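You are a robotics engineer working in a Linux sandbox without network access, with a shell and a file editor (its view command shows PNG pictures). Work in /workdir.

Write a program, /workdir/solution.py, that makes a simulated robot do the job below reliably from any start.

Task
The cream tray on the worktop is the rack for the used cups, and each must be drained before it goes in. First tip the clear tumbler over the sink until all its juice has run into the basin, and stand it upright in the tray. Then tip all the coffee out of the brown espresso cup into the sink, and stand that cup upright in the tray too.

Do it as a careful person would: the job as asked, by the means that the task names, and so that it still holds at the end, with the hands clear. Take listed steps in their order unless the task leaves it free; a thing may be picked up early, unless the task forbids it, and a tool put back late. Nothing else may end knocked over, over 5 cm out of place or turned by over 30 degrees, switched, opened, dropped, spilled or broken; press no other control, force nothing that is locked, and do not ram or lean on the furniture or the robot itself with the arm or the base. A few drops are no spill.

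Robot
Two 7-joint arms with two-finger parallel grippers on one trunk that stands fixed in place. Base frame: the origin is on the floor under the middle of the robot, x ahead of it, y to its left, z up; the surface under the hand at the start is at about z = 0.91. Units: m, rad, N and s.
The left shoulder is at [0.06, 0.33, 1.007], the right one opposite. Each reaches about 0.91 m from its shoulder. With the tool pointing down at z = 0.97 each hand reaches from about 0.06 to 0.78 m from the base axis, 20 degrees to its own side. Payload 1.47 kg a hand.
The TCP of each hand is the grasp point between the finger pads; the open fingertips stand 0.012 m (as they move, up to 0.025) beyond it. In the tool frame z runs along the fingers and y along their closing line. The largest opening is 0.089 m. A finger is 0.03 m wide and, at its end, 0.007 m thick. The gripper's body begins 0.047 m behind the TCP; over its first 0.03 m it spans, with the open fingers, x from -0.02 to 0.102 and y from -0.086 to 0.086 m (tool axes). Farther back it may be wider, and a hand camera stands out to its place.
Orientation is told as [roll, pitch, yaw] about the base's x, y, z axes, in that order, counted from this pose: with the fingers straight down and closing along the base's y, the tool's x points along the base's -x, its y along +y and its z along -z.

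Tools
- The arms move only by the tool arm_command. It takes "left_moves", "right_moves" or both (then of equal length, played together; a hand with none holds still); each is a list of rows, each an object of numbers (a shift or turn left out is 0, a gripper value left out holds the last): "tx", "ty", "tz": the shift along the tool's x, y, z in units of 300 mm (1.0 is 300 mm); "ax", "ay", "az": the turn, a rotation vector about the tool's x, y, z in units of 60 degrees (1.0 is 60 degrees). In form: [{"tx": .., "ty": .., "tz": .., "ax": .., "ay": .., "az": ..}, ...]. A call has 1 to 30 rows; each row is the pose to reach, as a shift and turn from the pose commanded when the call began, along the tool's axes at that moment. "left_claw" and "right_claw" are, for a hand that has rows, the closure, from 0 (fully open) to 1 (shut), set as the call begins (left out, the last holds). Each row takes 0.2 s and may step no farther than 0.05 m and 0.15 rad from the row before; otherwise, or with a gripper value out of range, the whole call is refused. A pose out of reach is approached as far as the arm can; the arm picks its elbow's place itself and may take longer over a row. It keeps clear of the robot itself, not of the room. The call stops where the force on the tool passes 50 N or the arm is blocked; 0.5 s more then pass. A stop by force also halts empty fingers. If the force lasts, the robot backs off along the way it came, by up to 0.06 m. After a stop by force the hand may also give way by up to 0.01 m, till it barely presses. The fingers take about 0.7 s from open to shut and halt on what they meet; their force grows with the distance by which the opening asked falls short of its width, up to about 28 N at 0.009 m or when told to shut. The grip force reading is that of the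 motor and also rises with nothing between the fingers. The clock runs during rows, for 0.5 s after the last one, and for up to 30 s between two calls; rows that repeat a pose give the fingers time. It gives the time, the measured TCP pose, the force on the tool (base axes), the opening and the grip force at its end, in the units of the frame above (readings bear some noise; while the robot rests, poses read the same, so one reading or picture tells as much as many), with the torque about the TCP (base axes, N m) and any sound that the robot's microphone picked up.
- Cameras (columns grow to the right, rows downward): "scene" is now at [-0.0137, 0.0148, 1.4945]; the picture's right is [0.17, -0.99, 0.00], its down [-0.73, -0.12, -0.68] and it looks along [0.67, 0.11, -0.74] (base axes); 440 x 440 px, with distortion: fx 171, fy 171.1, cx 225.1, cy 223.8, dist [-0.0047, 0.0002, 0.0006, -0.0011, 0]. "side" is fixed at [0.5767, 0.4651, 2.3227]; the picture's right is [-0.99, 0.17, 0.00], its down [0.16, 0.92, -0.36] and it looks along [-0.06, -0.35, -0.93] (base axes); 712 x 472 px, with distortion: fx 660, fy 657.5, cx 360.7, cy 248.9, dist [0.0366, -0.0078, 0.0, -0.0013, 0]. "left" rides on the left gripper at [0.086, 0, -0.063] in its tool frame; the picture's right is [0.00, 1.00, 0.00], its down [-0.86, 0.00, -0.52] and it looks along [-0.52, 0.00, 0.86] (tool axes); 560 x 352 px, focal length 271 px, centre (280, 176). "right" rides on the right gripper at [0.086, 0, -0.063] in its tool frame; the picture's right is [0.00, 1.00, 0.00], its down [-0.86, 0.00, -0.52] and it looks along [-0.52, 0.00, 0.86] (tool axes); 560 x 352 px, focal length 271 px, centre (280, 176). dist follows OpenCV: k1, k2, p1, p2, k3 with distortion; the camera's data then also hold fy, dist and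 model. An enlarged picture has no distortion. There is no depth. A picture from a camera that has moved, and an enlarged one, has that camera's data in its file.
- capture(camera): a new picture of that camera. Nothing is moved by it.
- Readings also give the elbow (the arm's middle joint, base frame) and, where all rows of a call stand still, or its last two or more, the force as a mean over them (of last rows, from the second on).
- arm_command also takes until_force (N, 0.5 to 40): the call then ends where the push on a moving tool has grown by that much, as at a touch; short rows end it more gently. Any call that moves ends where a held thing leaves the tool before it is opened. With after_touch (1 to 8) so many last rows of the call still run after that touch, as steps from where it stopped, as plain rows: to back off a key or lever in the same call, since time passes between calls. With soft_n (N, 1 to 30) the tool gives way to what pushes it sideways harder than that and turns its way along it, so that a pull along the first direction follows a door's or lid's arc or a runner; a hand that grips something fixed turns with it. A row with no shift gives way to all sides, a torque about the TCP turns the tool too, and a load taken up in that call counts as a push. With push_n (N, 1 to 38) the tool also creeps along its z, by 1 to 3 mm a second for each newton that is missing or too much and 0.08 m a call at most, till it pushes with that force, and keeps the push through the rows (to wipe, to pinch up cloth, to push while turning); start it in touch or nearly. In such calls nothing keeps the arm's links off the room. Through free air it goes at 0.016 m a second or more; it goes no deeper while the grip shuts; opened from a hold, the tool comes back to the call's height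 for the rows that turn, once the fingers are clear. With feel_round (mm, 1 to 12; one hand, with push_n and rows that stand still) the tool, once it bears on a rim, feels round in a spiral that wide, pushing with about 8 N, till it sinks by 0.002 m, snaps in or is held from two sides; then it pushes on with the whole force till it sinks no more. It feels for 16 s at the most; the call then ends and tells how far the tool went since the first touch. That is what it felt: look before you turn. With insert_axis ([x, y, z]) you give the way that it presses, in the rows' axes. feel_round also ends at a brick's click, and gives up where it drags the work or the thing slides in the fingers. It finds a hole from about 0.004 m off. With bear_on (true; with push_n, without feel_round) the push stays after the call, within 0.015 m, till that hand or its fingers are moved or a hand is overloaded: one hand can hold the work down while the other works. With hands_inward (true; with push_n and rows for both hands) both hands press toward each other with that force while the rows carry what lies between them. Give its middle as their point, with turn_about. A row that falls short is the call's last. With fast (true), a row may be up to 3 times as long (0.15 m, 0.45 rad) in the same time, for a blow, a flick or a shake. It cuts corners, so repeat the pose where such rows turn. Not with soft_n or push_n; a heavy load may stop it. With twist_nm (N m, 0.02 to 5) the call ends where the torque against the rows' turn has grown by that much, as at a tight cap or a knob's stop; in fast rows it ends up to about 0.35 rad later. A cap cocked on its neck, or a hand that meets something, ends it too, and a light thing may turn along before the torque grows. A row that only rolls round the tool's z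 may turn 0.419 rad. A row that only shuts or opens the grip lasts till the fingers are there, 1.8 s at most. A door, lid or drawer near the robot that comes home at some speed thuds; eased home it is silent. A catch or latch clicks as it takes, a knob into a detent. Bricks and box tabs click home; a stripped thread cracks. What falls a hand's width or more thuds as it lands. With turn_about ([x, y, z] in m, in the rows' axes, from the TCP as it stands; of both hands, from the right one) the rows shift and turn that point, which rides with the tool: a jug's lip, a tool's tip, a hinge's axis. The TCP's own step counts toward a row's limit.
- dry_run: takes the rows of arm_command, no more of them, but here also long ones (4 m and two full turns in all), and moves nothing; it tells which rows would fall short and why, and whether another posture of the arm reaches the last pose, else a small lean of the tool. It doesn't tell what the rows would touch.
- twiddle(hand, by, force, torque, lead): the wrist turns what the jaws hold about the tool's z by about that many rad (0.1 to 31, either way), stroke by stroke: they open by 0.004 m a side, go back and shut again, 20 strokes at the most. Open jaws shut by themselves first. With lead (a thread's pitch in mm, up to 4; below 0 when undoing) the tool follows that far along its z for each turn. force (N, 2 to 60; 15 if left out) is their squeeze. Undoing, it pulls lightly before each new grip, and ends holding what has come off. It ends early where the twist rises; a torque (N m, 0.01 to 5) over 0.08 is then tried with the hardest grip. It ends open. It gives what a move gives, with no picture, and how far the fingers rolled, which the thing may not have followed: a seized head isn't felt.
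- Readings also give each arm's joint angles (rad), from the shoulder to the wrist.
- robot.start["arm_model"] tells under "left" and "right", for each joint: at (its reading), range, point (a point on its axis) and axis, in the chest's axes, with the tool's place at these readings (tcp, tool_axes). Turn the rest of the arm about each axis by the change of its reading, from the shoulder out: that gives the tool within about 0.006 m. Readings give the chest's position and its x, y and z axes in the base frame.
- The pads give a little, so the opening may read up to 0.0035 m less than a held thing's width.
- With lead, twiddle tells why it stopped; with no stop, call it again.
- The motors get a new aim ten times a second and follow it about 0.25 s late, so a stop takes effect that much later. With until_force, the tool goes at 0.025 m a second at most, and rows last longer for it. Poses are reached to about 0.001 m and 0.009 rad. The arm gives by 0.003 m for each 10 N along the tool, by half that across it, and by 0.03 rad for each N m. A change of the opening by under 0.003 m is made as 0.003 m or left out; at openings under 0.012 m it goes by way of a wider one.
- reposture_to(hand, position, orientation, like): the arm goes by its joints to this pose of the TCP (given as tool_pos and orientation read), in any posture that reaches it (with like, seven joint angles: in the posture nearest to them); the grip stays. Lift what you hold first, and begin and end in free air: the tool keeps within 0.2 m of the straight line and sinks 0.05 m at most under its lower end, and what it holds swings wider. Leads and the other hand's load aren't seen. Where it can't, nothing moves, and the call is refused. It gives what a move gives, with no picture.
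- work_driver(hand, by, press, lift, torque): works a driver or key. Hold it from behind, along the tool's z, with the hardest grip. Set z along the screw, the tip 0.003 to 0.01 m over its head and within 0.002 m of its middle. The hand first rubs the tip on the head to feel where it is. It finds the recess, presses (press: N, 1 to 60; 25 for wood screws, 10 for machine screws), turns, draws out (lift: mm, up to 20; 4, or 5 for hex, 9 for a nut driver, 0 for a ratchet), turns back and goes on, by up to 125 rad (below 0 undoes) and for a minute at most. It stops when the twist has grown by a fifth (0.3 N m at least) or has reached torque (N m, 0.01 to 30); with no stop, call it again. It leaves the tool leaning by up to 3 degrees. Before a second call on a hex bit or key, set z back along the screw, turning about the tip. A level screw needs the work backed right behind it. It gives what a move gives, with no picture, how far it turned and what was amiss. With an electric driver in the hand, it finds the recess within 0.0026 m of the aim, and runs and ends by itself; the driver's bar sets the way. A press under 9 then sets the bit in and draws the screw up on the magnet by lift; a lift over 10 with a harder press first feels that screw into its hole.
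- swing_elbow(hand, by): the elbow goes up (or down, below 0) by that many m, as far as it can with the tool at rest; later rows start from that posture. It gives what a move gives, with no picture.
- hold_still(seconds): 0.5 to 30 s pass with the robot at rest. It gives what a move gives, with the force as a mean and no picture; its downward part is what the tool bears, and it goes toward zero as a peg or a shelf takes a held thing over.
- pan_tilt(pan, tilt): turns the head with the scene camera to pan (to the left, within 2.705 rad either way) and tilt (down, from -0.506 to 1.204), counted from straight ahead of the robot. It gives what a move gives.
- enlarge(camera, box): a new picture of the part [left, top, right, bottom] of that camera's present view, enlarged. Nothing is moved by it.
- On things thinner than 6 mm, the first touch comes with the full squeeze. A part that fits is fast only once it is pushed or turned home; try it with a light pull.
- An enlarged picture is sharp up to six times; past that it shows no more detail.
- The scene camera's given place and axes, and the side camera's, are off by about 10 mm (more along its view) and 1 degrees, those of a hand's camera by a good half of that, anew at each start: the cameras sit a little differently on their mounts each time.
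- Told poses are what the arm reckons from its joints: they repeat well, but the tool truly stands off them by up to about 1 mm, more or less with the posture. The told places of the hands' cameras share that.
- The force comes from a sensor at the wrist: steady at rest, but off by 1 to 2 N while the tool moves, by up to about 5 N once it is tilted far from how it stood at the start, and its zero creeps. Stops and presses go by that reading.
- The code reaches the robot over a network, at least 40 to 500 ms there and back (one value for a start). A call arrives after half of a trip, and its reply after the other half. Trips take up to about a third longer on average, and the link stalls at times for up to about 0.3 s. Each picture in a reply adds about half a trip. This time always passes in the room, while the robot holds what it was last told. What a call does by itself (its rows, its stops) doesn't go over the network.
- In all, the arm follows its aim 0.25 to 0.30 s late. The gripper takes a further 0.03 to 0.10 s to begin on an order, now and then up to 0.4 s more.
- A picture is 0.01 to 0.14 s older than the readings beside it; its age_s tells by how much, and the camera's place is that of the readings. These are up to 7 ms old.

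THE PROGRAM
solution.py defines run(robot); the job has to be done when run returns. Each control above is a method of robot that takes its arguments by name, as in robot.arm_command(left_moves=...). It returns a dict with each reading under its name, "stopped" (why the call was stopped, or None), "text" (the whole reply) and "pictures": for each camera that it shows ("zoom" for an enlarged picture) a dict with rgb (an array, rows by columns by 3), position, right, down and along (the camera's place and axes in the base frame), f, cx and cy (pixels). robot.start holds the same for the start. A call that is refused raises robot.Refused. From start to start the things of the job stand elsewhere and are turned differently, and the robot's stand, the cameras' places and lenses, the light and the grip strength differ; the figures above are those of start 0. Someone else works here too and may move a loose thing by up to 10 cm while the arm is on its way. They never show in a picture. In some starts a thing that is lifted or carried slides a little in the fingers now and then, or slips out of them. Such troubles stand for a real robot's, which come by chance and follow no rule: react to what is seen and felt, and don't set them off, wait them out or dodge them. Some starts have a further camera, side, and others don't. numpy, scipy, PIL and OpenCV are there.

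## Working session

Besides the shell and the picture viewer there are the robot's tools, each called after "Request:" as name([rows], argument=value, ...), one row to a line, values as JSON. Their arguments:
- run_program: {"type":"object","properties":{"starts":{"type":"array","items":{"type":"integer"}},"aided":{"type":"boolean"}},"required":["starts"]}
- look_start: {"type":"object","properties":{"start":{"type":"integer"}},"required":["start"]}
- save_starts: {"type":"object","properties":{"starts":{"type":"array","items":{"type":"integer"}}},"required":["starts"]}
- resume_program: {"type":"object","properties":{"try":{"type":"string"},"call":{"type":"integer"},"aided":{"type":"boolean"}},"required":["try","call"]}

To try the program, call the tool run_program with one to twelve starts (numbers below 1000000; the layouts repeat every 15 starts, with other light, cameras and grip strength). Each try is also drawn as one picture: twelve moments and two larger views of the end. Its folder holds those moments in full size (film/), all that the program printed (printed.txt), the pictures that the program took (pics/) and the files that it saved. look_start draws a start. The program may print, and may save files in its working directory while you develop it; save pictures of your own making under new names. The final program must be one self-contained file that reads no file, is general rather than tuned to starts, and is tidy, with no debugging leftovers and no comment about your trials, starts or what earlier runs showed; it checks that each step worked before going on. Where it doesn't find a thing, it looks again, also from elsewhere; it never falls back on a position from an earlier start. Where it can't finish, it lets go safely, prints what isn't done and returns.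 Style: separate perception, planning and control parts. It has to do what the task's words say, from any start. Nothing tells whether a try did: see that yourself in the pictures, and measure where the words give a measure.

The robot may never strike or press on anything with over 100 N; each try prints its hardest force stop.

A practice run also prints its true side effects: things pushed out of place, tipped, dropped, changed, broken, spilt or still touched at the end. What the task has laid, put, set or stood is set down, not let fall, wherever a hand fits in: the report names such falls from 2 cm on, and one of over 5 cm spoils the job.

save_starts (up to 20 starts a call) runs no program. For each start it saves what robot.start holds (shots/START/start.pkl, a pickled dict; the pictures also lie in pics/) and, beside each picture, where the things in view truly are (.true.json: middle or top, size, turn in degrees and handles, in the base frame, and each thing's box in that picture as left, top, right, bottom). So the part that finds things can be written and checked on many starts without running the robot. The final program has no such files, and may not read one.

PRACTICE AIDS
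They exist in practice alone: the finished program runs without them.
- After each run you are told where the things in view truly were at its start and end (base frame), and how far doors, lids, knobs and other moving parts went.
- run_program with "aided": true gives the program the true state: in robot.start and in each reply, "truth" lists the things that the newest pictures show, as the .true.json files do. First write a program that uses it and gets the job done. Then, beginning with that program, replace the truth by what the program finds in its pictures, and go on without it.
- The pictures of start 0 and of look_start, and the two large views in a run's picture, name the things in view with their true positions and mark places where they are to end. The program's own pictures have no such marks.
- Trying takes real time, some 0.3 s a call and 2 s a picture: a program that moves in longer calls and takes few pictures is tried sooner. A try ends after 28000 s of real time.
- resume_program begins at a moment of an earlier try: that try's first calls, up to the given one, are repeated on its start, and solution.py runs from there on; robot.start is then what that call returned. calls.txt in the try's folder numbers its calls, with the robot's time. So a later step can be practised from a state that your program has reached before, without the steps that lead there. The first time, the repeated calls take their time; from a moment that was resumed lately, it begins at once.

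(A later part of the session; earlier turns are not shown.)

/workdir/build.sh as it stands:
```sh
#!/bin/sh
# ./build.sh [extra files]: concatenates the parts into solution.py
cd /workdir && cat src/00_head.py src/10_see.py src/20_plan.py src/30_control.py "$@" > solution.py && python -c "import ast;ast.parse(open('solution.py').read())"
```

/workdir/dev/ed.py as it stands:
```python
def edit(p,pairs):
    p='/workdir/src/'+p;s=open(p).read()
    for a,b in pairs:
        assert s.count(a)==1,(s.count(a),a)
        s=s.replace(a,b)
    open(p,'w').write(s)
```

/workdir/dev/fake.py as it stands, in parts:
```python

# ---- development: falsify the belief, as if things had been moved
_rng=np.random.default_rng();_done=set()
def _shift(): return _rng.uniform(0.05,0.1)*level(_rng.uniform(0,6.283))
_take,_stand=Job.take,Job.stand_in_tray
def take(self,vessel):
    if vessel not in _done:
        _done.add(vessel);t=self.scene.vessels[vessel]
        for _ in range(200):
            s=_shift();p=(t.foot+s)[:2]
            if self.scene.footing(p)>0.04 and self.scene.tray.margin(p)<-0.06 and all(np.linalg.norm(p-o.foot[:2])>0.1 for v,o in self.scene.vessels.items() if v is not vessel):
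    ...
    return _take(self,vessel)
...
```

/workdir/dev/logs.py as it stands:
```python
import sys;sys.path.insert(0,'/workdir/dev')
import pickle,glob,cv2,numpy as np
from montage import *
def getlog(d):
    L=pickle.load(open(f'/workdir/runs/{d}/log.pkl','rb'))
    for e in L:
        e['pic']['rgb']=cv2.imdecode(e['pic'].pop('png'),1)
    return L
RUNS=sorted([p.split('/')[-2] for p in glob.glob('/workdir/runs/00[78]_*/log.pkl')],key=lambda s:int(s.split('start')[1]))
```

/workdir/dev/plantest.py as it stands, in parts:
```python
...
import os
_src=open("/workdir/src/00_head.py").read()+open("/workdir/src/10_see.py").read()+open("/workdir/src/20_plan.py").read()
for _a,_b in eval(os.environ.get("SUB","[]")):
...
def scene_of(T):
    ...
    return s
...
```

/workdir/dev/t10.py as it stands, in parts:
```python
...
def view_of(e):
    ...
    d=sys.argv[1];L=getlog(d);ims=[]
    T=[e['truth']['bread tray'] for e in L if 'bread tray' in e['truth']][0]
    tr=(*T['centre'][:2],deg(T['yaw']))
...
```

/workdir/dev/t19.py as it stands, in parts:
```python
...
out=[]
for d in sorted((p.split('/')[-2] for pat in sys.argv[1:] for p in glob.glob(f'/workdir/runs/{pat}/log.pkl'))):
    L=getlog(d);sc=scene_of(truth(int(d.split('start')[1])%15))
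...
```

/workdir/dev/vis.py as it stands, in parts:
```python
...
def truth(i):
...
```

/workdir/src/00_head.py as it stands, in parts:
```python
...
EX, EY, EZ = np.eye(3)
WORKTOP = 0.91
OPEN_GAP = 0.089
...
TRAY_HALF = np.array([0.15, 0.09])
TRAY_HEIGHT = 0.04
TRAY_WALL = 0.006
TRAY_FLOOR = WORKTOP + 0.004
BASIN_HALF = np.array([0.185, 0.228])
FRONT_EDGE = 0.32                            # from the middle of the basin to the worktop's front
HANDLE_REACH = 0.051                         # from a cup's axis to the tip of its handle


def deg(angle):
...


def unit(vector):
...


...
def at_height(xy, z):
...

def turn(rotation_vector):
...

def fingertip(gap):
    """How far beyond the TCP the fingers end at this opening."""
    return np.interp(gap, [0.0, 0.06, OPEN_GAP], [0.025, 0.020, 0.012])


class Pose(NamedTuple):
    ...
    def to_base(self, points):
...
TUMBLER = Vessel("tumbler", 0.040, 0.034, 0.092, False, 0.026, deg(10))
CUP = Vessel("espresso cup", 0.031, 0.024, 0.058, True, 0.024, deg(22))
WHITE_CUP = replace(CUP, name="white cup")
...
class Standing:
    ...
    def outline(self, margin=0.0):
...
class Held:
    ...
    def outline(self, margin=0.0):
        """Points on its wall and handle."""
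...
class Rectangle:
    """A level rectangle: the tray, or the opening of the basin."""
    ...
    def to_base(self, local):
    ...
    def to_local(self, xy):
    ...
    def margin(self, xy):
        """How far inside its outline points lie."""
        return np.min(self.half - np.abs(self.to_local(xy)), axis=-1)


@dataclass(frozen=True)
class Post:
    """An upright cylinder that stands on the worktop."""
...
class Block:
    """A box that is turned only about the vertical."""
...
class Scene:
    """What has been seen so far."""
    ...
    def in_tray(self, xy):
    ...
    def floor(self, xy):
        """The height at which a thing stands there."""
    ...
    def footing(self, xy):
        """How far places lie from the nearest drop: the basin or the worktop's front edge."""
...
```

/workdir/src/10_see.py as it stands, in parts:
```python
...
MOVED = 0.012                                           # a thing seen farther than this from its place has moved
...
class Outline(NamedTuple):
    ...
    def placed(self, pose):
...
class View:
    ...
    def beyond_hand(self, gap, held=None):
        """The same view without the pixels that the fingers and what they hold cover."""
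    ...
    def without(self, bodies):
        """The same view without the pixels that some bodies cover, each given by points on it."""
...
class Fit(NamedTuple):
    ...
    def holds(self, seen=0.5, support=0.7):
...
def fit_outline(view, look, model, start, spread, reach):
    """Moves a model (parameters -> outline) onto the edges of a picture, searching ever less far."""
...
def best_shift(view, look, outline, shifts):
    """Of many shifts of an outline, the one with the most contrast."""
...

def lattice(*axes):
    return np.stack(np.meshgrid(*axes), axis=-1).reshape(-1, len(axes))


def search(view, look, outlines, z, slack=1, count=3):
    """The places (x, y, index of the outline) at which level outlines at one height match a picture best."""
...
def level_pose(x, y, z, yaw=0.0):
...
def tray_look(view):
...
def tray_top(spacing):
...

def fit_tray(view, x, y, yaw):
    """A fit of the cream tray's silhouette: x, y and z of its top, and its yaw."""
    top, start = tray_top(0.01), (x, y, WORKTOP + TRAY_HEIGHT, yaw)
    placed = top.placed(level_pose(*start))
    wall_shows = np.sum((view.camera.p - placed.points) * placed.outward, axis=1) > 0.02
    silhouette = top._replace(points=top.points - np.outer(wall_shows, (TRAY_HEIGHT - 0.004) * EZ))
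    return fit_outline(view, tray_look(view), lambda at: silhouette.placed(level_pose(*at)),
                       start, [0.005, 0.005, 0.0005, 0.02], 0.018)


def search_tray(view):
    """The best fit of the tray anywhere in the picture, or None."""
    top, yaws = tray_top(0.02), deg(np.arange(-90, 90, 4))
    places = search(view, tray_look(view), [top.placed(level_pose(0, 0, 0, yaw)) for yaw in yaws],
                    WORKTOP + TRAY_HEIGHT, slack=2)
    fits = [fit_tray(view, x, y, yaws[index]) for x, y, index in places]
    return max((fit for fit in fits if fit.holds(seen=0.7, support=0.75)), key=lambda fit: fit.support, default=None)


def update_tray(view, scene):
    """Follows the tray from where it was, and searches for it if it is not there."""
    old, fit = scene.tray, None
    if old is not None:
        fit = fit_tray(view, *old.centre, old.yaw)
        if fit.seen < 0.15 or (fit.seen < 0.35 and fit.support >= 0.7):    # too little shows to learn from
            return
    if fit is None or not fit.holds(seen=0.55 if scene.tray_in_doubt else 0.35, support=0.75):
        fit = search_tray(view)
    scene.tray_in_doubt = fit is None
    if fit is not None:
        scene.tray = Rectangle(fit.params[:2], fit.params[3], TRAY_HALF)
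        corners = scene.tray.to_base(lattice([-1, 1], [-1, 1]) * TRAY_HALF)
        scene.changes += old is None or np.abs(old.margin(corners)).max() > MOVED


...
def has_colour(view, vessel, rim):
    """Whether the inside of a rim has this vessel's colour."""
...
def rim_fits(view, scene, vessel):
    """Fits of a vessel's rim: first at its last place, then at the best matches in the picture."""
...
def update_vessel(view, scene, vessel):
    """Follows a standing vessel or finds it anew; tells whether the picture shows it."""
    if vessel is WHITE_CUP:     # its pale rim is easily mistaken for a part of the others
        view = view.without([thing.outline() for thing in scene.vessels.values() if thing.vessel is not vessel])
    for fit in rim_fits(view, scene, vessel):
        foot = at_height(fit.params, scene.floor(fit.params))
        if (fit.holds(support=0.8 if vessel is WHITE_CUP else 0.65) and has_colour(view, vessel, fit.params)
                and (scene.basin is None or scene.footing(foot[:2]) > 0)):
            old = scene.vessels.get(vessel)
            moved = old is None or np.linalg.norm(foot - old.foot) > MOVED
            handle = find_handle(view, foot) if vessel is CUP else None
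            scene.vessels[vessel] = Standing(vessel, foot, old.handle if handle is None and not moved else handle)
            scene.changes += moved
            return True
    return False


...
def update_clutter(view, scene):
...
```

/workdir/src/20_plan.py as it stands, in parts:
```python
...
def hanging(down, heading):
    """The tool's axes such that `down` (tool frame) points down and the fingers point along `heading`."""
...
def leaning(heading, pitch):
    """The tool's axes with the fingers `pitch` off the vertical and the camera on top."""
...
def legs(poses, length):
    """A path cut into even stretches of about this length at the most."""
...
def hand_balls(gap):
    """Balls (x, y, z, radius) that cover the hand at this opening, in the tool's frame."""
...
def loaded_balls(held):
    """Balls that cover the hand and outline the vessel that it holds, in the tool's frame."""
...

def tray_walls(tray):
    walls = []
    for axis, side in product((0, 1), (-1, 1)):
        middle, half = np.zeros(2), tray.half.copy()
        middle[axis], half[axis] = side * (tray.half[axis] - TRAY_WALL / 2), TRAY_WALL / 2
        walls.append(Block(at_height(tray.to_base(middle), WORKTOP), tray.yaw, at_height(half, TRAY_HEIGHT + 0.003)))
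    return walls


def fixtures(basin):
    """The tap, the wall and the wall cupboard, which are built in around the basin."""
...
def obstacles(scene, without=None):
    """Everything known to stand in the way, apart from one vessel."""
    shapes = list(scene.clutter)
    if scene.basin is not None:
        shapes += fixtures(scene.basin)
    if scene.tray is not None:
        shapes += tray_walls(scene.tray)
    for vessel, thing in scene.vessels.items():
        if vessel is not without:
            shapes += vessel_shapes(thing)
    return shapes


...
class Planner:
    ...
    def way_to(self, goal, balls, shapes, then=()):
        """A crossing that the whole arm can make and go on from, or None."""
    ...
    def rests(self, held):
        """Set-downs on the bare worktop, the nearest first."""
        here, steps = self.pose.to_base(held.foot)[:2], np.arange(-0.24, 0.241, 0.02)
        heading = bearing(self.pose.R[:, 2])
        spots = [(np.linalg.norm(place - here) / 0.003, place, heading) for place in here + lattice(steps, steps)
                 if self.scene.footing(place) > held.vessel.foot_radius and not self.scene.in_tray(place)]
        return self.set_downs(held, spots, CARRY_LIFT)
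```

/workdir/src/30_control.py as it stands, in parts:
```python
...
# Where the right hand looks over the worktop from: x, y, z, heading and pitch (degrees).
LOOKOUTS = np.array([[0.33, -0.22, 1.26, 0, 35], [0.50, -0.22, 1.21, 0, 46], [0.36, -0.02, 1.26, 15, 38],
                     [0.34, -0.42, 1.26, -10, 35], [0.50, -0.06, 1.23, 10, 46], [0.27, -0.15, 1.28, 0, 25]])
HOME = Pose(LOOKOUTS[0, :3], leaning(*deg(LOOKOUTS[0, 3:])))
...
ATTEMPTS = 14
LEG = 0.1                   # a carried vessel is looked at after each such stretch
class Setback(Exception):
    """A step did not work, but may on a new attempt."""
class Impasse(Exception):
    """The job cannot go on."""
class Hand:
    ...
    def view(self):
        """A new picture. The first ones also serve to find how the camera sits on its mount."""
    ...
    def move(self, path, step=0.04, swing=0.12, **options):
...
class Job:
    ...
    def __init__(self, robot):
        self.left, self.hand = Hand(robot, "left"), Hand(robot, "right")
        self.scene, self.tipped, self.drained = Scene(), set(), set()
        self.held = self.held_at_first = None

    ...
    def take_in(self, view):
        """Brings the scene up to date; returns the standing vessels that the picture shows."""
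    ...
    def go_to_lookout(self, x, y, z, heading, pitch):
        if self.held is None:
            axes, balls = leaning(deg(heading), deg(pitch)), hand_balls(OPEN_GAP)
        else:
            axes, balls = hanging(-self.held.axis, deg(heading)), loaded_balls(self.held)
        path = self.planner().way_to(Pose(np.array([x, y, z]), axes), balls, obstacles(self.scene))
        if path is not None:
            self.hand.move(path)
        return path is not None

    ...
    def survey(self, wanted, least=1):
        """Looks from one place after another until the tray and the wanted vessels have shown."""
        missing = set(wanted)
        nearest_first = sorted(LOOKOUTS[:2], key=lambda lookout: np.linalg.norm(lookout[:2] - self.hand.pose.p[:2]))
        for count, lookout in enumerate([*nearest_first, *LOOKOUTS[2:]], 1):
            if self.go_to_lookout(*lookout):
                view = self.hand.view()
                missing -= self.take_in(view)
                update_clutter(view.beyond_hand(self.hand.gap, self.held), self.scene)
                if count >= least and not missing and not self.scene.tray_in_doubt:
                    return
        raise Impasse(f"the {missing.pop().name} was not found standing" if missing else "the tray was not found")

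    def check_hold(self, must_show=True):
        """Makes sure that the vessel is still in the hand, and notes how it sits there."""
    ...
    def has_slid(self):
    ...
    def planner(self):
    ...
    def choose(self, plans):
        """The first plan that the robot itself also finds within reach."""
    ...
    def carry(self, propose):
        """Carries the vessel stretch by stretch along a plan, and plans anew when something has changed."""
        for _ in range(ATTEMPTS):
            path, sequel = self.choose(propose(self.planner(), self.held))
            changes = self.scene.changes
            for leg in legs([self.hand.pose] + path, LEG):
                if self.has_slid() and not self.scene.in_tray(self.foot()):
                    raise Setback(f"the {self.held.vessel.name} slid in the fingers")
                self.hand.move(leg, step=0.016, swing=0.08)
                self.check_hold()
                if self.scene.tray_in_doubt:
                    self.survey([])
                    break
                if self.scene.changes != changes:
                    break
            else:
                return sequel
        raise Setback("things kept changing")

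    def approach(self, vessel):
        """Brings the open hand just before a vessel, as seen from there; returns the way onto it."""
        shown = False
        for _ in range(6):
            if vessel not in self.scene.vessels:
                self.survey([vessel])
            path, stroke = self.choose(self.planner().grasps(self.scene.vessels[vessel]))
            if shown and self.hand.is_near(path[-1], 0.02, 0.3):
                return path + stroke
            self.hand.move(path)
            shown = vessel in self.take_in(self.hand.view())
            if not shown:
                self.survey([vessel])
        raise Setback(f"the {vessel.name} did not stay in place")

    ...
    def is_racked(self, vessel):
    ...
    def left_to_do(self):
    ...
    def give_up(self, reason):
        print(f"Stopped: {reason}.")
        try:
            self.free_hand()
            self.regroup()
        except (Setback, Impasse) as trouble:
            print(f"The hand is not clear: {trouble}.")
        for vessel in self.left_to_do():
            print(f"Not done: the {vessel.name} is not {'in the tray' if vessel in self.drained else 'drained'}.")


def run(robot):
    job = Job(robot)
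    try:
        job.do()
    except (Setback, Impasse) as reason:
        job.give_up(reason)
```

```bash
cd /workdir/dev && cat > t20.py <<'EOF'
from t10 import *
import time
def sil(view,x,y,yaw):
    top=tray_top(0.01);placed=top.placed(level_pose(x,y,WORKTOP+TRAY_HEIGHT,yaw))
    ws=np.sum((view.camera.p-placed.points)*placed.outward,axis=1)>0.02
    return placed._replace(points=placed.points-np.outer(ws,(TRAY_HEIGHT-0.004)*EZ))
st=np.arange(-0.1,0.101,0.005);SH=lattice(st,st,[0.0])
def box(r,g,h): return np.array([at_height(p,z) for p in r.to_base(lattice([-1,1],[-1,1])*(r.half+g)) for z in (WORKTOP,WORKTOP+h)])
def alt(v,tr,sc):
    v=v.without([box(tr,0.012,TRAY_HEIGHT),box(sc.basin,0.05,0)])
    s=best_shift(v,tray_look(v),sil(v,*tr.centre,tr.yaw),SH)
    return fit_tray(v,*(tr.centre+s[:2]),tr.yaw)
rng=np.random.default_rng(0);N=[];P=[]
for d in sorted((p.split('/')[-2] for pat in sys.argv[1:] for p in glob.glob(f'/workdir/runs/{pat}/log.pkl'))):
    sc=scene_of(truth(int(d.split('start')[1])%15))
    L=getlog(d);T=[e['truth']['bread tray'] for e in L if 'bread tray' in e['truth']][0];tr=Rectangle(np.array(T['centre'][:2]),deg(T['yaw']),TRAY_HALF)
    for i,e in enumerate(L):
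        if e['cam']!='right': continue
        v,held=view_of(e);f=fit_tray(v,*tr.centre,tr.yaw)
        if f.seen<0.35:
            t0=time.time();a=alt(v,tr,sc);N.append((a.seen*a.support,a.support,a.seen,f.seen,d,i,time.time()-t0))
        if held is not None and f.seen>0.05:
            s=rng.uniform(.04,.1)*unit(tr.centre-v.tool.p[:2])@turn(rng.uniform(-.7,.7)*EZ)[:2,:2];t2=replace(tr,centre=tr.centre+s,yaw=tr.yaw+rng.uniform(-.15,.15))
            g=fit_tray(v,*t2.centre,t2.yaw)
            if g.seen<0.15 or (g.seen<0.35 and g.support>=0.7):
                a=alt(v,t2,sc);P.append((a.seen*a.support,a.support,f.seen,g.seen,-tr.margin(v.tool.p[:2])))
pickle.dump((N,P),open('/tmp/np.pkl','wb'))
print(len(N),np.mean([n[-1] for n in N]))
for n in sorted([n for n in N if n[1]>0.6],reverse=True)[:12]: print(np.round(n[:4],2),n[4:6])
P=np.array(P);print(len(P))
for lo,hi in((-1,.04),(.04,.08),(.08,.12),(.12,1)):
    m=(P[:,4]>lo)&(P[:,4]<=hi);print(lo,hi,m.sum(),np.round([((P[m,0]>t)&(P[m,1]>0.8)).mean() for t in (.04,.06,.08,.1,.12)],2))
EOF
python t20.py "010*" "011*" "016*" "017*"
```

```text
831 0.07457490001774868
[0.2  0.82 0.24 0.34] ('017_start30', 17)
[0.13 0.67 0.2  0.28] ('010_start12', 19)
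[0.12 0.65 0.18 0.2 ] ('010_start12', 16)
[0.11 0.77 0.14 0.21] ('011_start20', 11)
[0.1  0.64 0.15 0.24] ('016_start24', 14)
[0.09 0.89 0.1  0.27] ('011_start19', 37)
[0.08 1.   0.08 0.32] ('017_start28', 36)
[0.08 0.64 0.12 0.33] ('016_start24', 5)
[0.08 0.64 0.12 0.32] ('011_start24', 5)
[0.08 0.7  0.11 0.18] ('017_start31', 33)
[0.07 0.67 0.1  0.17] ('016_start24', 8)
[0.05 0.71 0.08 0.35] ('016_start23', 17)
316
-1 0.04 108 [0.7  0.63 0.55 0.47 0.4 ]
0.04 0.08 41 [0.61 0.59 0.59 0.56 0.46]
0.08 0.12 97 [0.88 0.86 0.79 0.74 0.71]
0.12 1 70 [0.89 0.81 0.71 0.6  0.49]
```

```bash
cd /workdir/dev && cat > /tmp/e2.py <<'EOF'
import sys;sys.path.insert(0,'/workdir/dev')
from ed import edit
edit('00_head.py',[
('''HANDLE_REACH = 0.051                         # from a cup's axis to the tip of its handle
''','''HANDLE_REACH = 0.051                         # from a cup's axis to the tip of its handle
STRAY = 0.1                                  # how far someone may have moved a thing
'''),
('''def fingertip(gap):''','''def lattice(*axes):
    return np.stack(np.meshgrid(*axes), axis=-1).reshape(-1, len(axes))


def fingertip(gap):'''),
('''        return np.min(self.half - np.abs(self.to_local(xy)), axis=-1)
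''','''        return np.min(self.half - np.abs(self.to_local(xy)), axis=-1)

    def corners(self, beyond=0.0):
        return self.to_base(lattice([-1, 1], [-1, 1]) * (self.half + beyond))
'''),
])
edit('10_see.py',[
('''def lattice(*axes):
    return np.stack(np.meshgrid(*axes), axis=-1).reshape(-1, len(axes))


''',''),
('''def fit_tray(view, x, y, yaw):
    """A fit of the cream tray's silhouette: x, y and z of its top, and its yaw."""
    top, start = tray_top(0.01), (x, y, WORKTOP + TRAY_HEIGHT, yaw)
    placed = top.placed(level_pose(*start))
    wall_shows = np.sum((view.camera.p - placed.points) * placed.outward, axis=1) > 0.02
    silhouette = top._replace(points=top.points - np.outer(wall_shows, (TRAY_HEIGHT - 0.004) * EZ))
    return fit_outline(view, tray_look(view), lambda at: silhouette.placed(level_pose(*at)),
                       start, [0.005, 0.005, 0.0005, 0.02], 0.018)
''','''def tray_silhouette(view, pose):
    """The tray's outline in the frame of its top: the top edge, or the foot of a wall that shows."""
    top = tray_top(0.01)
    placed = top.placed(pose)
    wall_shows = np.sum((view.camera.p - placed.points) * placed.outward, axis=1) > 0.02
    return top._replace(points=top.points - np.outer(wall_shows, (TRAY_HEIGHT - 0.004) * EZ))


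def fit_tray(view, x, y, yaw):
    """A fit of the cream tray's silhouette: x, y and z of its top, and its yaw."""
    start = (x, y, TRAY_TOP, yaw)
    silhouette = tray_silhouette(view, level_pose(*start))
    return fit_outline(view, tray_look(view), lambda at: silhouette.placed(level_pose(*at)),
                       start, [0.005, 0.005, 0.0005, 0.02], 0.018)
'''),
('''    places = search(view, tray_look(view), [top.placed(level_pose(0, 0, 0, yaw)) for yaw in yaws],
                    WORKTOP + TRAY_HEIGHT, slack=2)
''','''    places = search(view, tray_look(view), [top.placed(level_pose(0, 0, 0, yaw)) for yaw in yaws], TRAY_TOP, slack=2)
'''),
('''def update_tray(view, scene):
    """Follows the tray from where it was, and searches for it if it is not there."""
    old, fit = scene.tray, None
    if old is not None:
        fit = fit_tray(view, *old.centre, old.yaw)
        if fit.seen < 0.15 or (fit.seen < 0.35 and fit.support >= 0.7):    # too little shows to learn from
            return
''','''def shows_stray_tray(view, tray, basin):
    """Whether a piece of the tray's edge shows beside the place where the tray is thought to be."""
    view = view.without([np.array([at_height(corner, z) for corner, z in product(corners, heights)])
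                         for corners, heights in ((tray.corners(0.012), (WORKTOP, TRAY_TOP)),
                                                  (basin.corners(0.05), (WORKTOP,)))])
    pose, steps = level_pose(*tray.centre, TRAY_TOP, tray.yaw), np.linspace(-STRAY, STRAY, 41)
    shift = best_shift(view, tray_look(view), tray_silhouette(view, pose).placed(pose), lattice(steps, steps, [0.0]))
    return fit_tray(view, *(tray.centre + shift[:2]), tray.yaw).holds(seen=0.065, support=0.8)


def update_tray(view, scene):
    """Follows the tray from where it was, and searches for it if it is not there."""
    old, fit = scene.tray, None
    if old is not None:
        fit = fit_tray(view, *old.centre, old.yaw)
        agrees = fit.support >= 0.7 if fit.seen >= 0.15 else not shows_stray_tray(view, old, scene.basin)
        if agrees and fit.seen < 0.35:      # too little shows to learn from
            return
'''),
('''        corners = scene.tray.to_base(lattice([-1, 1], [-1, 1]) * TRAY_HALF)
        scene.changes += old is None or np.abs(old.margin(corners)).max() > MOVED
''','''    scene.changes += fit is None or old is None or np.abs(old.margin(scene.tray.corners())).max() > MOVED
'''),
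('''    if vessel is WHITE_CUP:     # its pale rim is easily mistaken for a part of the others
        view = view.without([thing.outline() for thing in scene.vessels.values() if thing.vessel is not vessel])
    for fit in rim_fits(view, scene, vessel):
        foot = at_height(fit.params, scene.floor(fit.params))
        if (fit.holds(support=0.8 if vessel is WHITE_CUP else 0.65) and has_colour(view, vessel, fit.params)
                and (scene.basin is None or scene.footing(foot[:2]) > 0)):
''','''    # The white cup's pale rim is easily mistaken for a part of the others.
    rivals = [thing for thing in scene.vessels.values() if vessel is WHITE_CUP and thing.vessel is not vessel]
    view = view.without([thing.outline() for thing in rivals])
    for fit in rim_fits(view, scene, vessel):
        foot = at_height(fit.params, scene.floor(fit.params))
        has_room = scene.footing(foot[:2]) > 0 and all(np.linalg.norm(foot - thing.foot) > 0.055 for thing in rivals)
        if has_room and fit.holds(support=0.8 if vessel is WHITE_CUP else 0.65) and has_colour(view, vessel, fit.params):
'''),
])
edit('00_head.py',[('''TRAY_FLOOR = WORKTOP + 0.004
''','''TRAY_FLOOR = WORKTOP + 0.004
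TRAY_TOP = WORKTOP + TRAY_HEIGHT
''')])
edit('20_plan.py',[
('''def tray_walls(tray):
    walls = []
''','''def tray_shapes(tray, in_doubt):
    """The tray's walls, or a block over every place where they may be."""
    if in_doubt:
        return [Block(at_height(tray.centre, WORKTOP), tray.yaw, at_height(tray.half + STRAY, TRAY_HEIGHT))]
    walls = []
'''),
('''    shapes = list(scene.clutter)
    if scene.basin is not None:
        shapes += fixtures(scene.basin)
    if scene.tray is not None:
        shapes += tray_walls(scene.tray)
''','''    shapes = scene.clutter + fixtures(scene.basin)
    if scene.tray is not None:
        shapes += tray_shapes(scene.tray, scene.tray_in_doubt)
'''),
('np.arange(-0.24, 0.241, 0.02)','np.arange(-0.4, 0.401, 0.02)'),
])
edit('30_control.py',[
('''[0.50, -0.22, 1.21, 0, 46], [0.36, -0.02, 1.26, 15, 38],
                     [0.34, -0.42, 1.26, -10, 35], [0.50, -0.06, 1.23, 10, 46], [0.27, -0.15, 1.28, 0, 25]])''',
'''[0.50, -0.22, 1.21, 0, 46], [0.58, -0.26, 1.21, 0, 54],
                     [0.50, -0.06, 1.23, 10, 46], [0.36, -0.02, 1.26, 15, 38], [0.27, -0.15, 1.28, 0, 25],
                     [0.34, -0.42, 1.26, -10, 35]])'''),
('''        self.scene, self.tipped, self.drained = Scene(), set(), set()
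''','''        self.scene = Scene()
        self.tipped, self.drained, self.unseen = set(), set(), set()
'''),
('''        if self.held is None:
            axes, balls = leaning(deg(heading), deg(pitch)), hand_balls(OPEN_GAP)
        else:
            axes, balls = hanging(-self.held.axis, deg(heading)), loaded_balls(self.held)
        path = self.planner().way_to(Pose(np.array([x, y, z]), axes), balls, obstacles(self.scene))
''','''        lookout = Pose(np.array([x, y, z]), leaning(deg(heading), deg(pitch)))
        path = self.planner().way_to(lookout, hand_balls(OPEN_GAP), obstacles(self.scene))
'''),
('''        missing = set(wanted)
''','''        self.unseen = set(wanted)
'''),
('''                missing -= self.take_in(view)
                update_clutter(view.beyond_hand(self.hand.gap, self.held), self.scene)
                if count >= least and not missing and not self.scene.tray_in_doubt:
                    return
        raise Impasse(f"the {missing.pop().name} was not found standing" if missing else "the tray was not found")
''','''                self.unseen -= self.take_in(view)
                update_clutter(view.beyond_hand(self.hand.gap), self.scene)
                if count >= least and not self.unseen and not self.scene.tray_in_doubt:
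                    return
        if self.scene.tray_in_doubt:
            raise Impasse("the tray was not found")
        for vessel in self.unseen.intersection(self.left_to_do()):
            raise Impasse(f"the {vessel.name} was not found standing")
'''),
('''        for _ in range(ATTEMPTS):
            path, sequel = self.choose(propose(self.planner(), self.held))
            changes = self.scene.changes
            for leg in legs([self.hand.pose] + path, LEG):
                if self.has_slid() and not self.scene.in_tray(self.foot()):
                    raise Setback(f"the {self.held.vessel.name} slid in the fingers")
                self.hand.move(leg, step=0.016, swing=0.08)
                self.check_hold()
                if self.scene.tray_in_doubt:
                    self.survey([])
                    break
''','''        for _ in range(ATTEMPTS):
            if self.scene.tray_in_doubt:
                raise Setback("the tray is not where it was")
            if self.has_slid() and not self.scene.in_tray(self.foot()):
                raise Setback(f"the {self.held.vessel.name} slid in the fingers")
            path, sequel = self.choose(propose(self.planner(), self.held))
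            changes = self.scene.changes
            for leg in legs([self.hand.pose] + path, LEG):
                self.hand.move(leg, step=0.016, swing=0.08)
                self.check_hold()
'''),
('''            if vessel not in self.scene.vessels:
                self.survey([vessel])
            path, stroke''','''            path, stroke'''),
('''            if not shown:
                self.survey([vessel])''','''            if not shown or self.scene.tray_in_doubt:
                self.survey([vessel])'''),
('''            print(f"The hand is not clear: {trouble}.")
        for vessel in self.left_to_do():
            print(f"Not done: the {vessel.name} is not {'in the tray' if vessel in self.drained else 'drained'}.")
''','''            print(f"The hand is not clear: {trouble}.")

    def report(self):
        for vessel in (TUMBLER, CUP):
            if vessel not in self.drained:
                print(f"Not done: the {vessel.name} is not drained.")
            if vessel in self.unseen or not self.is_racked(vessel):
                print(f"Not done: the {vessel.name} was not seen standing in the tray.")
'''),
('''        job.give_up(reason)
''','''        job.give_up(reason)
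    job.report()
'''),
])
EOF
python /tmp/e2.py; grep -n "basin is" ../src/*.py
```

```text
../src/30_control.py:126:            if self.scene.basin is not None:
../src/30_control.py:130:        if self.scene.basin is None:
```

```bash
cd /workdir && ./build.sh && cd dev && cat > t12.py <<'EOF'
from t10 import *
for d in sorted((p.split('/')[-2] for pat in sys.argv[1:] for p in glob.glob(f'/workdir/runs/{pat}/log.pkl'))):
    L=getlog(d);T=[e['truth']['bread tray'] for e in L if 'bread tray' in e['truth']][0];tr=Rectangle(np.array(T['centre'][:2]),deg(T['yaw']),TRAY_HALF)
    sc=Scene(basin=scene_of(truth(int(d.split('start')[1])%15)).basin);o=[];E=[];W=[]
    for i,e in enumerate(L):
        if e['cam']!='right': continue
        v,h=view_of(e);c=sc.changes;had=sc.tray is not None
        update_tray(v,sc)
        if had and (sc.tray_in_doubt or c!=sc.changes): o.append((i,'D' if sc.tray_in_doubt else 'C'))
        if sc.tray is not None: E.append(np.abs(tr.margin(sc.tray.corners())).max())
        if h: sc.vessels.pop(h.vessel,None)
        for ve,n in ((TUMBLER,'tumbler'),(CUP,'cup'),(WHITE_CUP,'white')):
            if h and h.vessel is ve: continue
            if update_vessel(v,sc,ve):
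                t=e['truth'].get(n) or ([x['truth'][n] for x in L[:i+1] if n in x['truth']] or [None])[-1]
                er=9 if t is None else np.linalg.norm(np.array(t['centre'][:2])-sc.vessels[ve].foot[:2])
                if er>0.016: W.append((i,n,round(er,3)))
    print(d[4:],o,'%.0f'%(max(E)*1e3),W,flush=True)
EOF
(python t12.py "010*" "011*" "016*" > /tmp/a.txt &  python t12.py "017*" "009*" > /tmp/b.txt; wait); cat /tmp/a.txt /tmp/b.txt | tr '\n' ';'
```

```text
start0 [] 10 [];start1 [] 3 [];start12 [] 7 [(1, 'cup', np.float64(0.021))];start13 [] 3 [];start2 [] 5 [];start3 [] 5 [];start15 [] 11 [];start18 [] 6 [(1, 'cup', np.float64(0.024))];start19 [] 4 [];start20 [] 5 [];start21 [] 5 [];start24 [] 10 [];start16 [] 4 [(1, 'cup', np.float64(0.019))];start17 [] 4 [];start22 [] 3 [];start23 [] 3 [];start24 [] 3 [];start25 [] 5 [(1, 'white', np.float64(0.019))];start10 [] 4 [];start12 [] 6 [(1, 'cup', np.float64(0.021))];start26 [] 5 [];start27 [] 7 [(1, 'cup', np.float64(0.017))];start28 [] 5 [];start29 [] 3 [];start30 [] 5 [];start31 [] 3 [];start32 [] 3 [];start33 [] 4 [];start34 [] 7 [];start35 [] 6 [(1, 'cup', np.float64(0.018))];start36 [] 5 [];start37 [] 3 [(1, 'cup', np.float64(0.016))];
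```

```bash
cd /workdir && ./build.sh dev/probe.py dev/fake.py
```

```text
(no output)
```

Request:
run_program(starts=[38,39,41,42,45,46,47,49], aided=true)

```text
start 38: the program ran to its end; ended at 277 s after 191 calls; force stops 0; side effects: none; picture: runs/019_start38/film.png
truly, at the start (base frame, m): tumbler middle [0.413, -0.205, 0.956], turned 99.0 degrees; sink bowl middle [0.683, 0.3, 0.752], turned -90.0 degrees; bread tray middle [0.743, -0.218, 0.93], turned 1.0 degrees; espresso cup middle [0.467, -0.1, 0.939], turned 99.0 degrees; espresso cup middle [0.47, -0.353, 0.939], turned 90.0 degrees
truly, at the end (base frame, m): tumbler middle [0.808, -0.216, 0.96], turned 73.0 degrees; sink bowl middle [0.683, 0.3, 0.752], turned -90.0 degrees; bread tray middle [0.743, -0.218, 0.93], turned 1.0 degrees; espresso cup middle [0.693, -0.213, 0.943], turned 24.0 degrees; espresso cup middle [0.47, -0.353, 0.939], turned 90.0 degrees; kettle lid middle [0.721, -0.535, 1.125], turned to -0.0 degrees (shut 0.0, open 82.0)
truly, parts that move: kettle lid turns from 0 (shut) to 82 (open) degrees: -0 at the start, -0 to -0 on the way, -0 at the end; top drawer slides from 0 (shut) to 475 (open) mm: 0 at the start, 0 to 0 on the way, 0 at the end; kettle switch turns from 0 (shut) to 14 (open) degrees: 0 at the start, 0 to 0 on the way, 0 at the end; second drawer slides from 0 (shut) to 475 (open) mm: 0 at the start, 0 to 0 on the way, 0 at the end; soap dispenser pump slides from 0 (shut) to 13 (open) mm: -0 at the start, -0 to -0 on the way, -0 at the end; tap lever turns from 0 (shut) to 40 (open) degrees: -0 at the start, -0 to -0 on the way, -0 at the end; tap spout turns from 0 (shut) to 60 (open) degrees: 0 at the start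, 0 to 0 on the way, 0 at the end
Trying again: the tray is not where it was.
Trying again: the tray is not where it was.
Trying again: the espresso cup slid in the fingers.

start 39: the program ran to its end; ended at 225 s after 159 calls; force stops 0; side effects: none; picture: runs/019_start39/film.png
truly, at the start (base frame, m): tumbler middle [0.505, -0.138, 0.956], turned 53.0 degrees; sink bowl middle [0.634, 0.35, 0.752], turned -90.0 degrees; bread tray middle [0.696, -0.15, 0.93], turned 90.0 degrees; espresso cup middle [0.531, -0.025, 0.939], turned 24.0 degrees; espresso cup middle [0.486, -0.361, 0.939], turned 90.0 degrees
truly, at the end (base frame, m): tumbler middle [0.696, -0.088, 0.96], turned 57.0 degrees; sink bowl middle [0.634, 0.35, 0.752], turned -90.0 degrees; bread tray middle [0.696, -0.15, 0.93], turned 90.0 degrees; espresso cup middle [0.703, -0.204, 0.943], turned 19.0 degrees; espresso cup middle [0.486, -0.361, 0.939], turned 90.0 degrees; kettle lid middle [0.671, -0.485, 1.125], turned to -0.0 degrees (shut 0.0, open 82.0); kettle middle [0.67, -0.513, 1.024], turned -90.0 degrees; kettle switch middle [0.573, -0.537, 0.948], turned to 0.0 degrees (shut 0.0, open 14.0); kettle base middle [0.67, -0.482, 0.921], turned -90.0 degrees; soap dispenser pump middle [0.84, 0.01, 1.068], slid to -0.0 (shut 0.0, open 0.013)
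truly, parts that move: kettle lid turns from 0 (shut) to 82 (open) degrees: -0 at the start, -0 to -0 on the way, -0 at the end; kettle switch turns from 0 (shut) to 14 (open) degrees: 0 at the start, 0 to 0 on the way, 0 at the end; soap dispenser pump slides from 0 (shut) to 13 (open) mm: -0 at the start, -0 to -0 on the way, -0 at the end; top drawer slides from 0 (shut) to 475 (open) mm: 0 at the start, 0 to 0 on the way, 0 at the end; second drawer slides from 0 (shut) to 475 (open) mm: 0 at the start, 0 to 0 on the way, 0 at the end; tap lever turns from 0 (shut) to 40 (open) degrees: -0 at the start, -0 to -0 on the way, -0 at the end; tap spout turns from 0 (shut) to 60 (open) degrees: 0 at the start, 0 to 0 on the way, 0 at the end
Trying again: the tray is not where it was.
Trying again: the tray is not where it was.

start 41: the program ran to its end; ended at 274 s after 157 calls; force stops 0; side effects: none; picture: runs/019_start41/film.png
truly, at the start (base frame, m): tumbler middle [0.404, -0.202, 0.956], turned -109.0 degrees; sink bowl middle [0.634, 0.35, 0.752], turned -90.0 degrees; bread tray middle [0.737, -0.194, 0.93], turned 18.0 degrees; espresso cup middle [0.403, -0.055, 0.939], turned -3.0 degrees; espresso cup middle [0.42, -0.429, 0.939], turned 90.0 degrees
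truly, at the end (base frame, m): tumbler middle [0.79, -0.173, 0.96], turned -123.0 degrees; sink bowl middle [0.634, 0.35, 0.752], turned -90.0 degrees; bread tray middle [0.737, -0.194, 0.93], turned 18.0 degrees; espresso cup middle [0.685, -0.21, 0.943], turned -6.0 degrees; kettle lid middle [0.671, -0.485, 1.125], turned to -0.0 degrees (shut 0.0, open 82.0); espresso cup middle [0.42, -0.429, 0.939], turned 90.0 degrees; kettle middle [0.67, -0.513, 1.024], turned -90.0 degrees; kettle switch middle [0.573, -0.537, 0.948], turned to 0.0 degrees (shut 0.0, open 14.0); kettle base middle [0.67, -0.482, 0.921], turned -90.0 degrees; soap dispenser pump middle [0.84, 0.01, 1.068], slid to -0.0 (shut 0.0, open 0.013)
truly, parts that move: kettle lid turns from 0 (shut) to 82 (open) degrees: -0 at the start, -0 to -0 on the way, -0 at the end; kettle switch turns from 0 (shut) to 14 (open) degrees: 0 at the start, 0 to 0 on the way, 0 at the end; soap dispenser pump slides from 0 (shut) to 13 (open) mm: -0 at the start, -0 to -0 on the way, -0 at the end; top drawer slides from 0 (shut) to 475 (open) mm: 0 at the start, 0 to 0 on the way, 0 at the end; second drawer slides from 0 (shut) to 475 (open) mm: 0 at the start, 0 to 0 on the way, 0 at the end; tap lever turns from 0 (shut) to 40 (open) degrees: -0 at the start, -0 to -0 on the way, -0 at the end; tap spout turns from 0 (shut) to 60 (open) degrees: 0 at the start, 0 to 0 on the way, 0 at the end
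Trying again: the tray is not where it was.
Trying again: the tray is not where it was.

start 42: the program ran to its end; ended at 302 s after 182 calls; force stops 0; side effects: none; picture: runs/019_start42/film.png
truly, at the start (base frame, m): tumbler middle [0.364, -0.096, 0.956], turned -29.0 degrees; sink bowl middle [0.633, 0.35, 0.752], turned -90.0 degrees; bread tray middle [0.768, -0.263, 0.93], turned -170.0 degrees; espresso cup middle [0.59, 0.027, 0.939], turned -58.0 degrees; espresso cup middle [0.502, -0.361, 0.939], turned 90.0 degrees
truly, at the end (base frame, m): tumbler middle [0.826, -0.258, 0.96], turned -103.0 degrees; sink bowl middle [0.633, 0.35, 0.752], turned -90.0 degrees; bread tray middle [0.769, -0.27, 0.93], turned -168.0 degrees; espresso cup middle [0.718, -0.287, 0.943], turned -35.0 degrees; espresso cup middle [0.502, -0.361, 0.939], turned 90.0 degrees; kettle lid middle [0.671, -0.485, 1.125], turned to -0.0 degrees (shut 0.0, open 82.0); kettle middle [0.67, -0.513, 1.024], turned -90.0 degrees; kettle switch middle [0.574, -0.537, 0.948], turned to 0.0 degrees (shut 0.0, open 14.0); kettle base middle [0.67, -0.482, 0.921], turned -90.0 degrees; soap dispenser pump middle [0.84, 0.01, 1.068], slid to -0.0 (shut 0.0, open 0.013)
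truly, parts that move: kettle lid turns from 0 (shut) to 82 (open) degrees: -0 at the start, -0 to -0 on the way, -0 at the end; kettle switch turns from 0 (shut) to 14 (open) degrees: 0 at the start, 0 to 0 on the way, 0 at the end; soap dispenser pump slides from 0 (shut) to 13 (open) mm: -0 at the start, -0 to -0 on the way, -0 at the end; top drawer slides from 0 (shut) to 475 (open) mm: 0 at the start, 0 to 0 on the way, 0 at the end; tap lever turns from 0 (shut) to 40 (open) degrees: -0 at the start, -0 to -0 on the way, -0 at the end; tap spout turns from 0 (shut) to 60 (open) degrees: 0 at the start, 0 to 0 on the way, 0 at the end; second drawer slides from 0 (shut) to 475 (open) mm: 0 at the start, 0 to 0 on the way, 0 at the end
Trying again: the tumbler slid in the fingers.
Trying again: the tray is not where it was.
Trying again: the tray is not where it was.

start 45: the program ran to its end; ended at 248 s after 161 calls; force stops 0; side effects: none; picture: runs/019_start45/film.png
truly, at the start (base frame, m): tumbler middle [0.383, -0.214, 0.956], turned -18.0 degrees; sink bowl middle [0.583, 0.3, 0.752], turned -90.0 degrees; bread tray middle [0.692, -0.204, 0.93], turned 0.0 degrees; espresso cup middle [0.398, -0.002, 0.939], turned 170.0 degrees; espresso cup middle [0.339, -0.411, 0.939], turned 90.0 degrees
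truly, at the end (base frame, m): tumbler middle [0.751, -0.202, 0.96], turned -73.0 degrees; sink bowl middle [0.583, 0.3, 0.752], turned -90.0 degrees; bread tray middle [0.692, -0.204, 0.93], turned 0.0 degrees; espresso cup middle [0.622, -0.209, 0.943], turned -158.0 degrees; kettle lid middle [0.621, -0.535, 1.125], turned to -0.0 degrees (shut 0.0, open 82.0); soap dispenser pump middle [0.79, -0.04, 1.068], slid to -0.0 (shut 0.0, open 0.013); espresso cup middle [0.339, -0.411, 0.939], turned 90.0 degrees; soap dispenser middle [0.79, -0.05, 0.978], turned -90.0 degrees; kettle middle [0.62, -0.563, 1.024], turned -90.0 degrees; kettle base middle [0.62, -0.532, 0.921], turned -90.0 degrees
truly, parts that move: kettle lid turns from 0 (shut) to 82 (open) degrees: -0 at the start, -0 to -0 on the way, -0 at the end; soap dispenser pump slides from 0 (shut) to 13 (open) mm: -0 at the start, -0 to -0 on the way, -0 at the end; top drawer slides from 0 (shut) to 475 (open) mm: 0 at the start, 0 to 0 on the way, 0 at the end; kettle switch turns from 0 (shut) to 14 (open) degrees: 0 at the start, 0 to 0 on the way, 0 at the end; second drawer slides from 0 (shut) to 475 (open) mm: 0 at the start, 0 to 0 on the way, 0 at the end; tap lever turns from 0 (shut) to 40 (open) degrees: -0 at the start, -0 to -0 on the way, -0 at the end; tap spout turns from 0 (shut) to 60 (open) degrees: 0 at the start, 0 to 0 on the way, 0 at the end
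Trying again: the tray is not where it was.
Trying again: the tray is not where it was.

start 46: the program ran to its end; ended at 287 s after 187 calls; force stops 0; side effects: none; picture: runs/019_start46/film.png
truly, at the start (base frame, m): tumbler middle [0.48, -0.219, 0.956], turned 174.0 degrees; sink bowl middle [0.683, 0.35, 0.752], turned -90.0 degrees; bread tray middle [0.654, -0.208, 0.93], turned 86.0 degrees; espresso cup middle [0.457, 0.022, 0.939], turned -76.0 degrees; espresso cup middle [0.47, -0.438, 0.939], turned 90.0 degrees
truly, at the end (base frame, m): tumbler middle [0.66, -0.144, 0.96], turned 163.0 degrees; sink bowl middle [0.683, 0.35, 0.752], turned -90.0 degrees; bread tray middle [0.654, -0.208, 0.93], turned 86.0 degrees; espresso cup middle [0.64, -0.268, 0.943], turned -171.0 degrees; espresso cup middle [0.47, -0.438, 0.939], turned 90.0 degrees; kettle lid middle [0.721, -0.485, 1.125], turned to -0.0 degrees (shut 0.0, open 82.0); kettle middle [0.72, -0.513, 1.024], turned -90.0 degrees; kettle switch middle [0.624, -0.537, 0.948], turned to 0.0 degrees (shut 0.0, open 14.0); kettle base middle [0.72, -0.482, 0.921], turned -90.0 degrees
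truly, parts that move: kettle lid turns from 0 (shut) to 82 (open) degrees: -0 at the start, -0 to -0 on the way, -0 at the end; kettle switch turns from 0 (shut) to 14 (open) degrees: 0 at the start, 0 to 0 on the way, 0 at the end; top drawer slides from 0 (shut) to 475 (open) mm: 0 at the start, 0 to 0 on the way, 0 at the end; second drawer slides from 0 (shut) to 475 (open) mm: 0 at the start, 0 to 0 on the way, 0 at the end; soap dispenser pump slides from 0 (shut) to 13 (open) mm: -0 at the start, -0 to -0 on the way, -0 at the end; tap lever turns from 0 (shut) to 40 (open) degrees: -0 at the start, -0 to -0 on the way, -0 at the end; tap spout turns from 0 (shut) to 60 (open) degrees: 0 at the start, 0 to 0 on the way, 0 at the end
Trying again: the tumbler slid in the fingers.
Trying again: the tray is not where it was.
Trying again: the tray is not where it was.

start 47: the program ran to its end; ended at 334 s after 229 calls; force stops 0; side effects: none; picture: runs/019_start47/film.png
truly, at the start (base frame, m): tumbler middle [0.403, -0.235, 0.956], turned 114.0 degrees; sink bowl middle [0.634, 0.3, 0.752], turned -90.0 degrees; bread tray middle [0.625, -0.103, 0.932], turned -108.0 degrees; espresso cup middle [0.378, -0.063, 0.939], turned -131.0 degrees; espresso cup middle [0.357, -0.411, 0.939], turned 90.0 degrees
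truly, at the end (base frame, m): tumbler middle [0.641, -0.083, 0.96], turned 121.0 degrees; sink bowl middle [0.634, 0.3, 0.752], turned -90.0 degrees; bread tray middle [0.628, -0.14, 0.93], turned -105.0 degrees; espresso cup middle [0.602, -0.202, 0.943], turned -167.0 degrees; espresso cup middle [0.357, -0.411, 0.939], turned 90.0 degrees; soap dispenser pump middle [0.84, -0.04, 1.068], slid to -0.0 (shut 0.0, open 0.013); kettle middle [0.67, -0.563, 1.024], turned -90.0 degrees
truly, parts that move: kettle lid turns from 0 (shut) to 82 (open) degrees: -0 at the start, -0 to -0 on the way, -0 at the end; soap dispenser pump slides from 0 (shut) to 13 (open) mm: -0 at the start, -0 to -0 on the way, -0 at the end; top drawer slides from 0 (shut) to 475 (open) mm: 0 at the start, 0 to 0 on the way, 0 at the end; kettle switch turns from 0 (shut) to 14 (open) degrees: 0 at the start, 0 to 0 on the way, 0 at the end; second drawer slides from 0 (shut) to 475 (open) mm: 0 at the start, 0 to 0 on the way, 0 at the end; tap lever turns from 0 (shut) to 40 (open) degrees: -0 at the start, -0 to -0 on the way, -0 at the end; tap spout turns from 0 (shut) to 60 (open) degrees: 0 at the start, 0 to 0 on the way, 0 at the end
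Trying again: the tumbler slid in the fingers.
Trying again: the tray is not where it was.
Trying again: the tray is not where it was.
Trying again: the tray is not where it was.
Trying again: the tray is not where it was.

start 49: the program ran to its end; ended at 204 s after 150 calls; force stops 0; side effects: none; picture: runs/019_start49/film.png
truly, at the start (base frame, m): tumbler middle [0.373, -0.104, 0.956], turned -142.0 degrees; sink bowl middle [0.584, 0.3, 0.752], turned -90.0 degrees; bread tray middle [0.579, -0.258, 0.93], turned 82.0 degrees; espresso cup middle [0.496, -0.009, 0.939], turned -61.0 degrees; espresso cup middle [0.37, -0.442, 0.939], turned 90.0 degrees; tap spout middle [0.739, 0.3, 1.182], turned to 0.0 degrees (shut 0.0, open 60.0)
truly, at the end (base frame, m): tumbler middle [0.587, -0.198, 0.96], turned -150.0 degrees; sink bowl middle [0.584, 0.3, 0.752], turned -90.0 degrees; bread tray middle [0.579, -0.258, 0.93], turned 82.0 degrees; espresso cup middle [0.578, -0.323, 0.943], turned -27.0 degrees; soap dispenser pump middle [0.79, -0.04, 1.068], slid to -0.0 (shut 0.0, open 0.013); espresso cup middle [0.37, -0.442, 0.939], turned 90.0 degrees; soap dispenser middle [0.79, -0.05, 0.978], turned -90.0 degrees; kettle middle [0.62, -0.563, 1.024], turned -90.0 degrees; kettle base middle [0.62, -0.532, 0.921], turned -90.0 degrees
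truly, parts that move: tap spout turns from 0 (shut) to 60 (open) degrees: 0 at the start, 0 to 0 on the way, 0 at the end; kettle lid turns from 0 (shut) to 82 (open) degrees: -0 at the start, -0 to -0 on the way, -0 at the end; soap dispenser pump slides from 0 (shut) to 13 (open) mm: -0 at the start, -0 to -0 on the way, -0 at the end; top drawer slides from 0 (shut) to 475 (open) mm: 0 at the start, 0 to 0 on the way, 0 at the end; kettle switch turns from 0 (shut) to 14 (open) degrees: 0 at the start, 0 to 0 on the way, 0 at the end; tap lever turns from 0 (shut) to 40 (open) degrees: -0 at the start, -0 to -0 on the way, -0 at the end; second drawer slides from 0 (shut) to 475 (open) mm: 0 at the start, 0 to 0 on the way, 0 at the end
Trying again: the tray is not where it was.
Trying again: the tray is not where it was.
```

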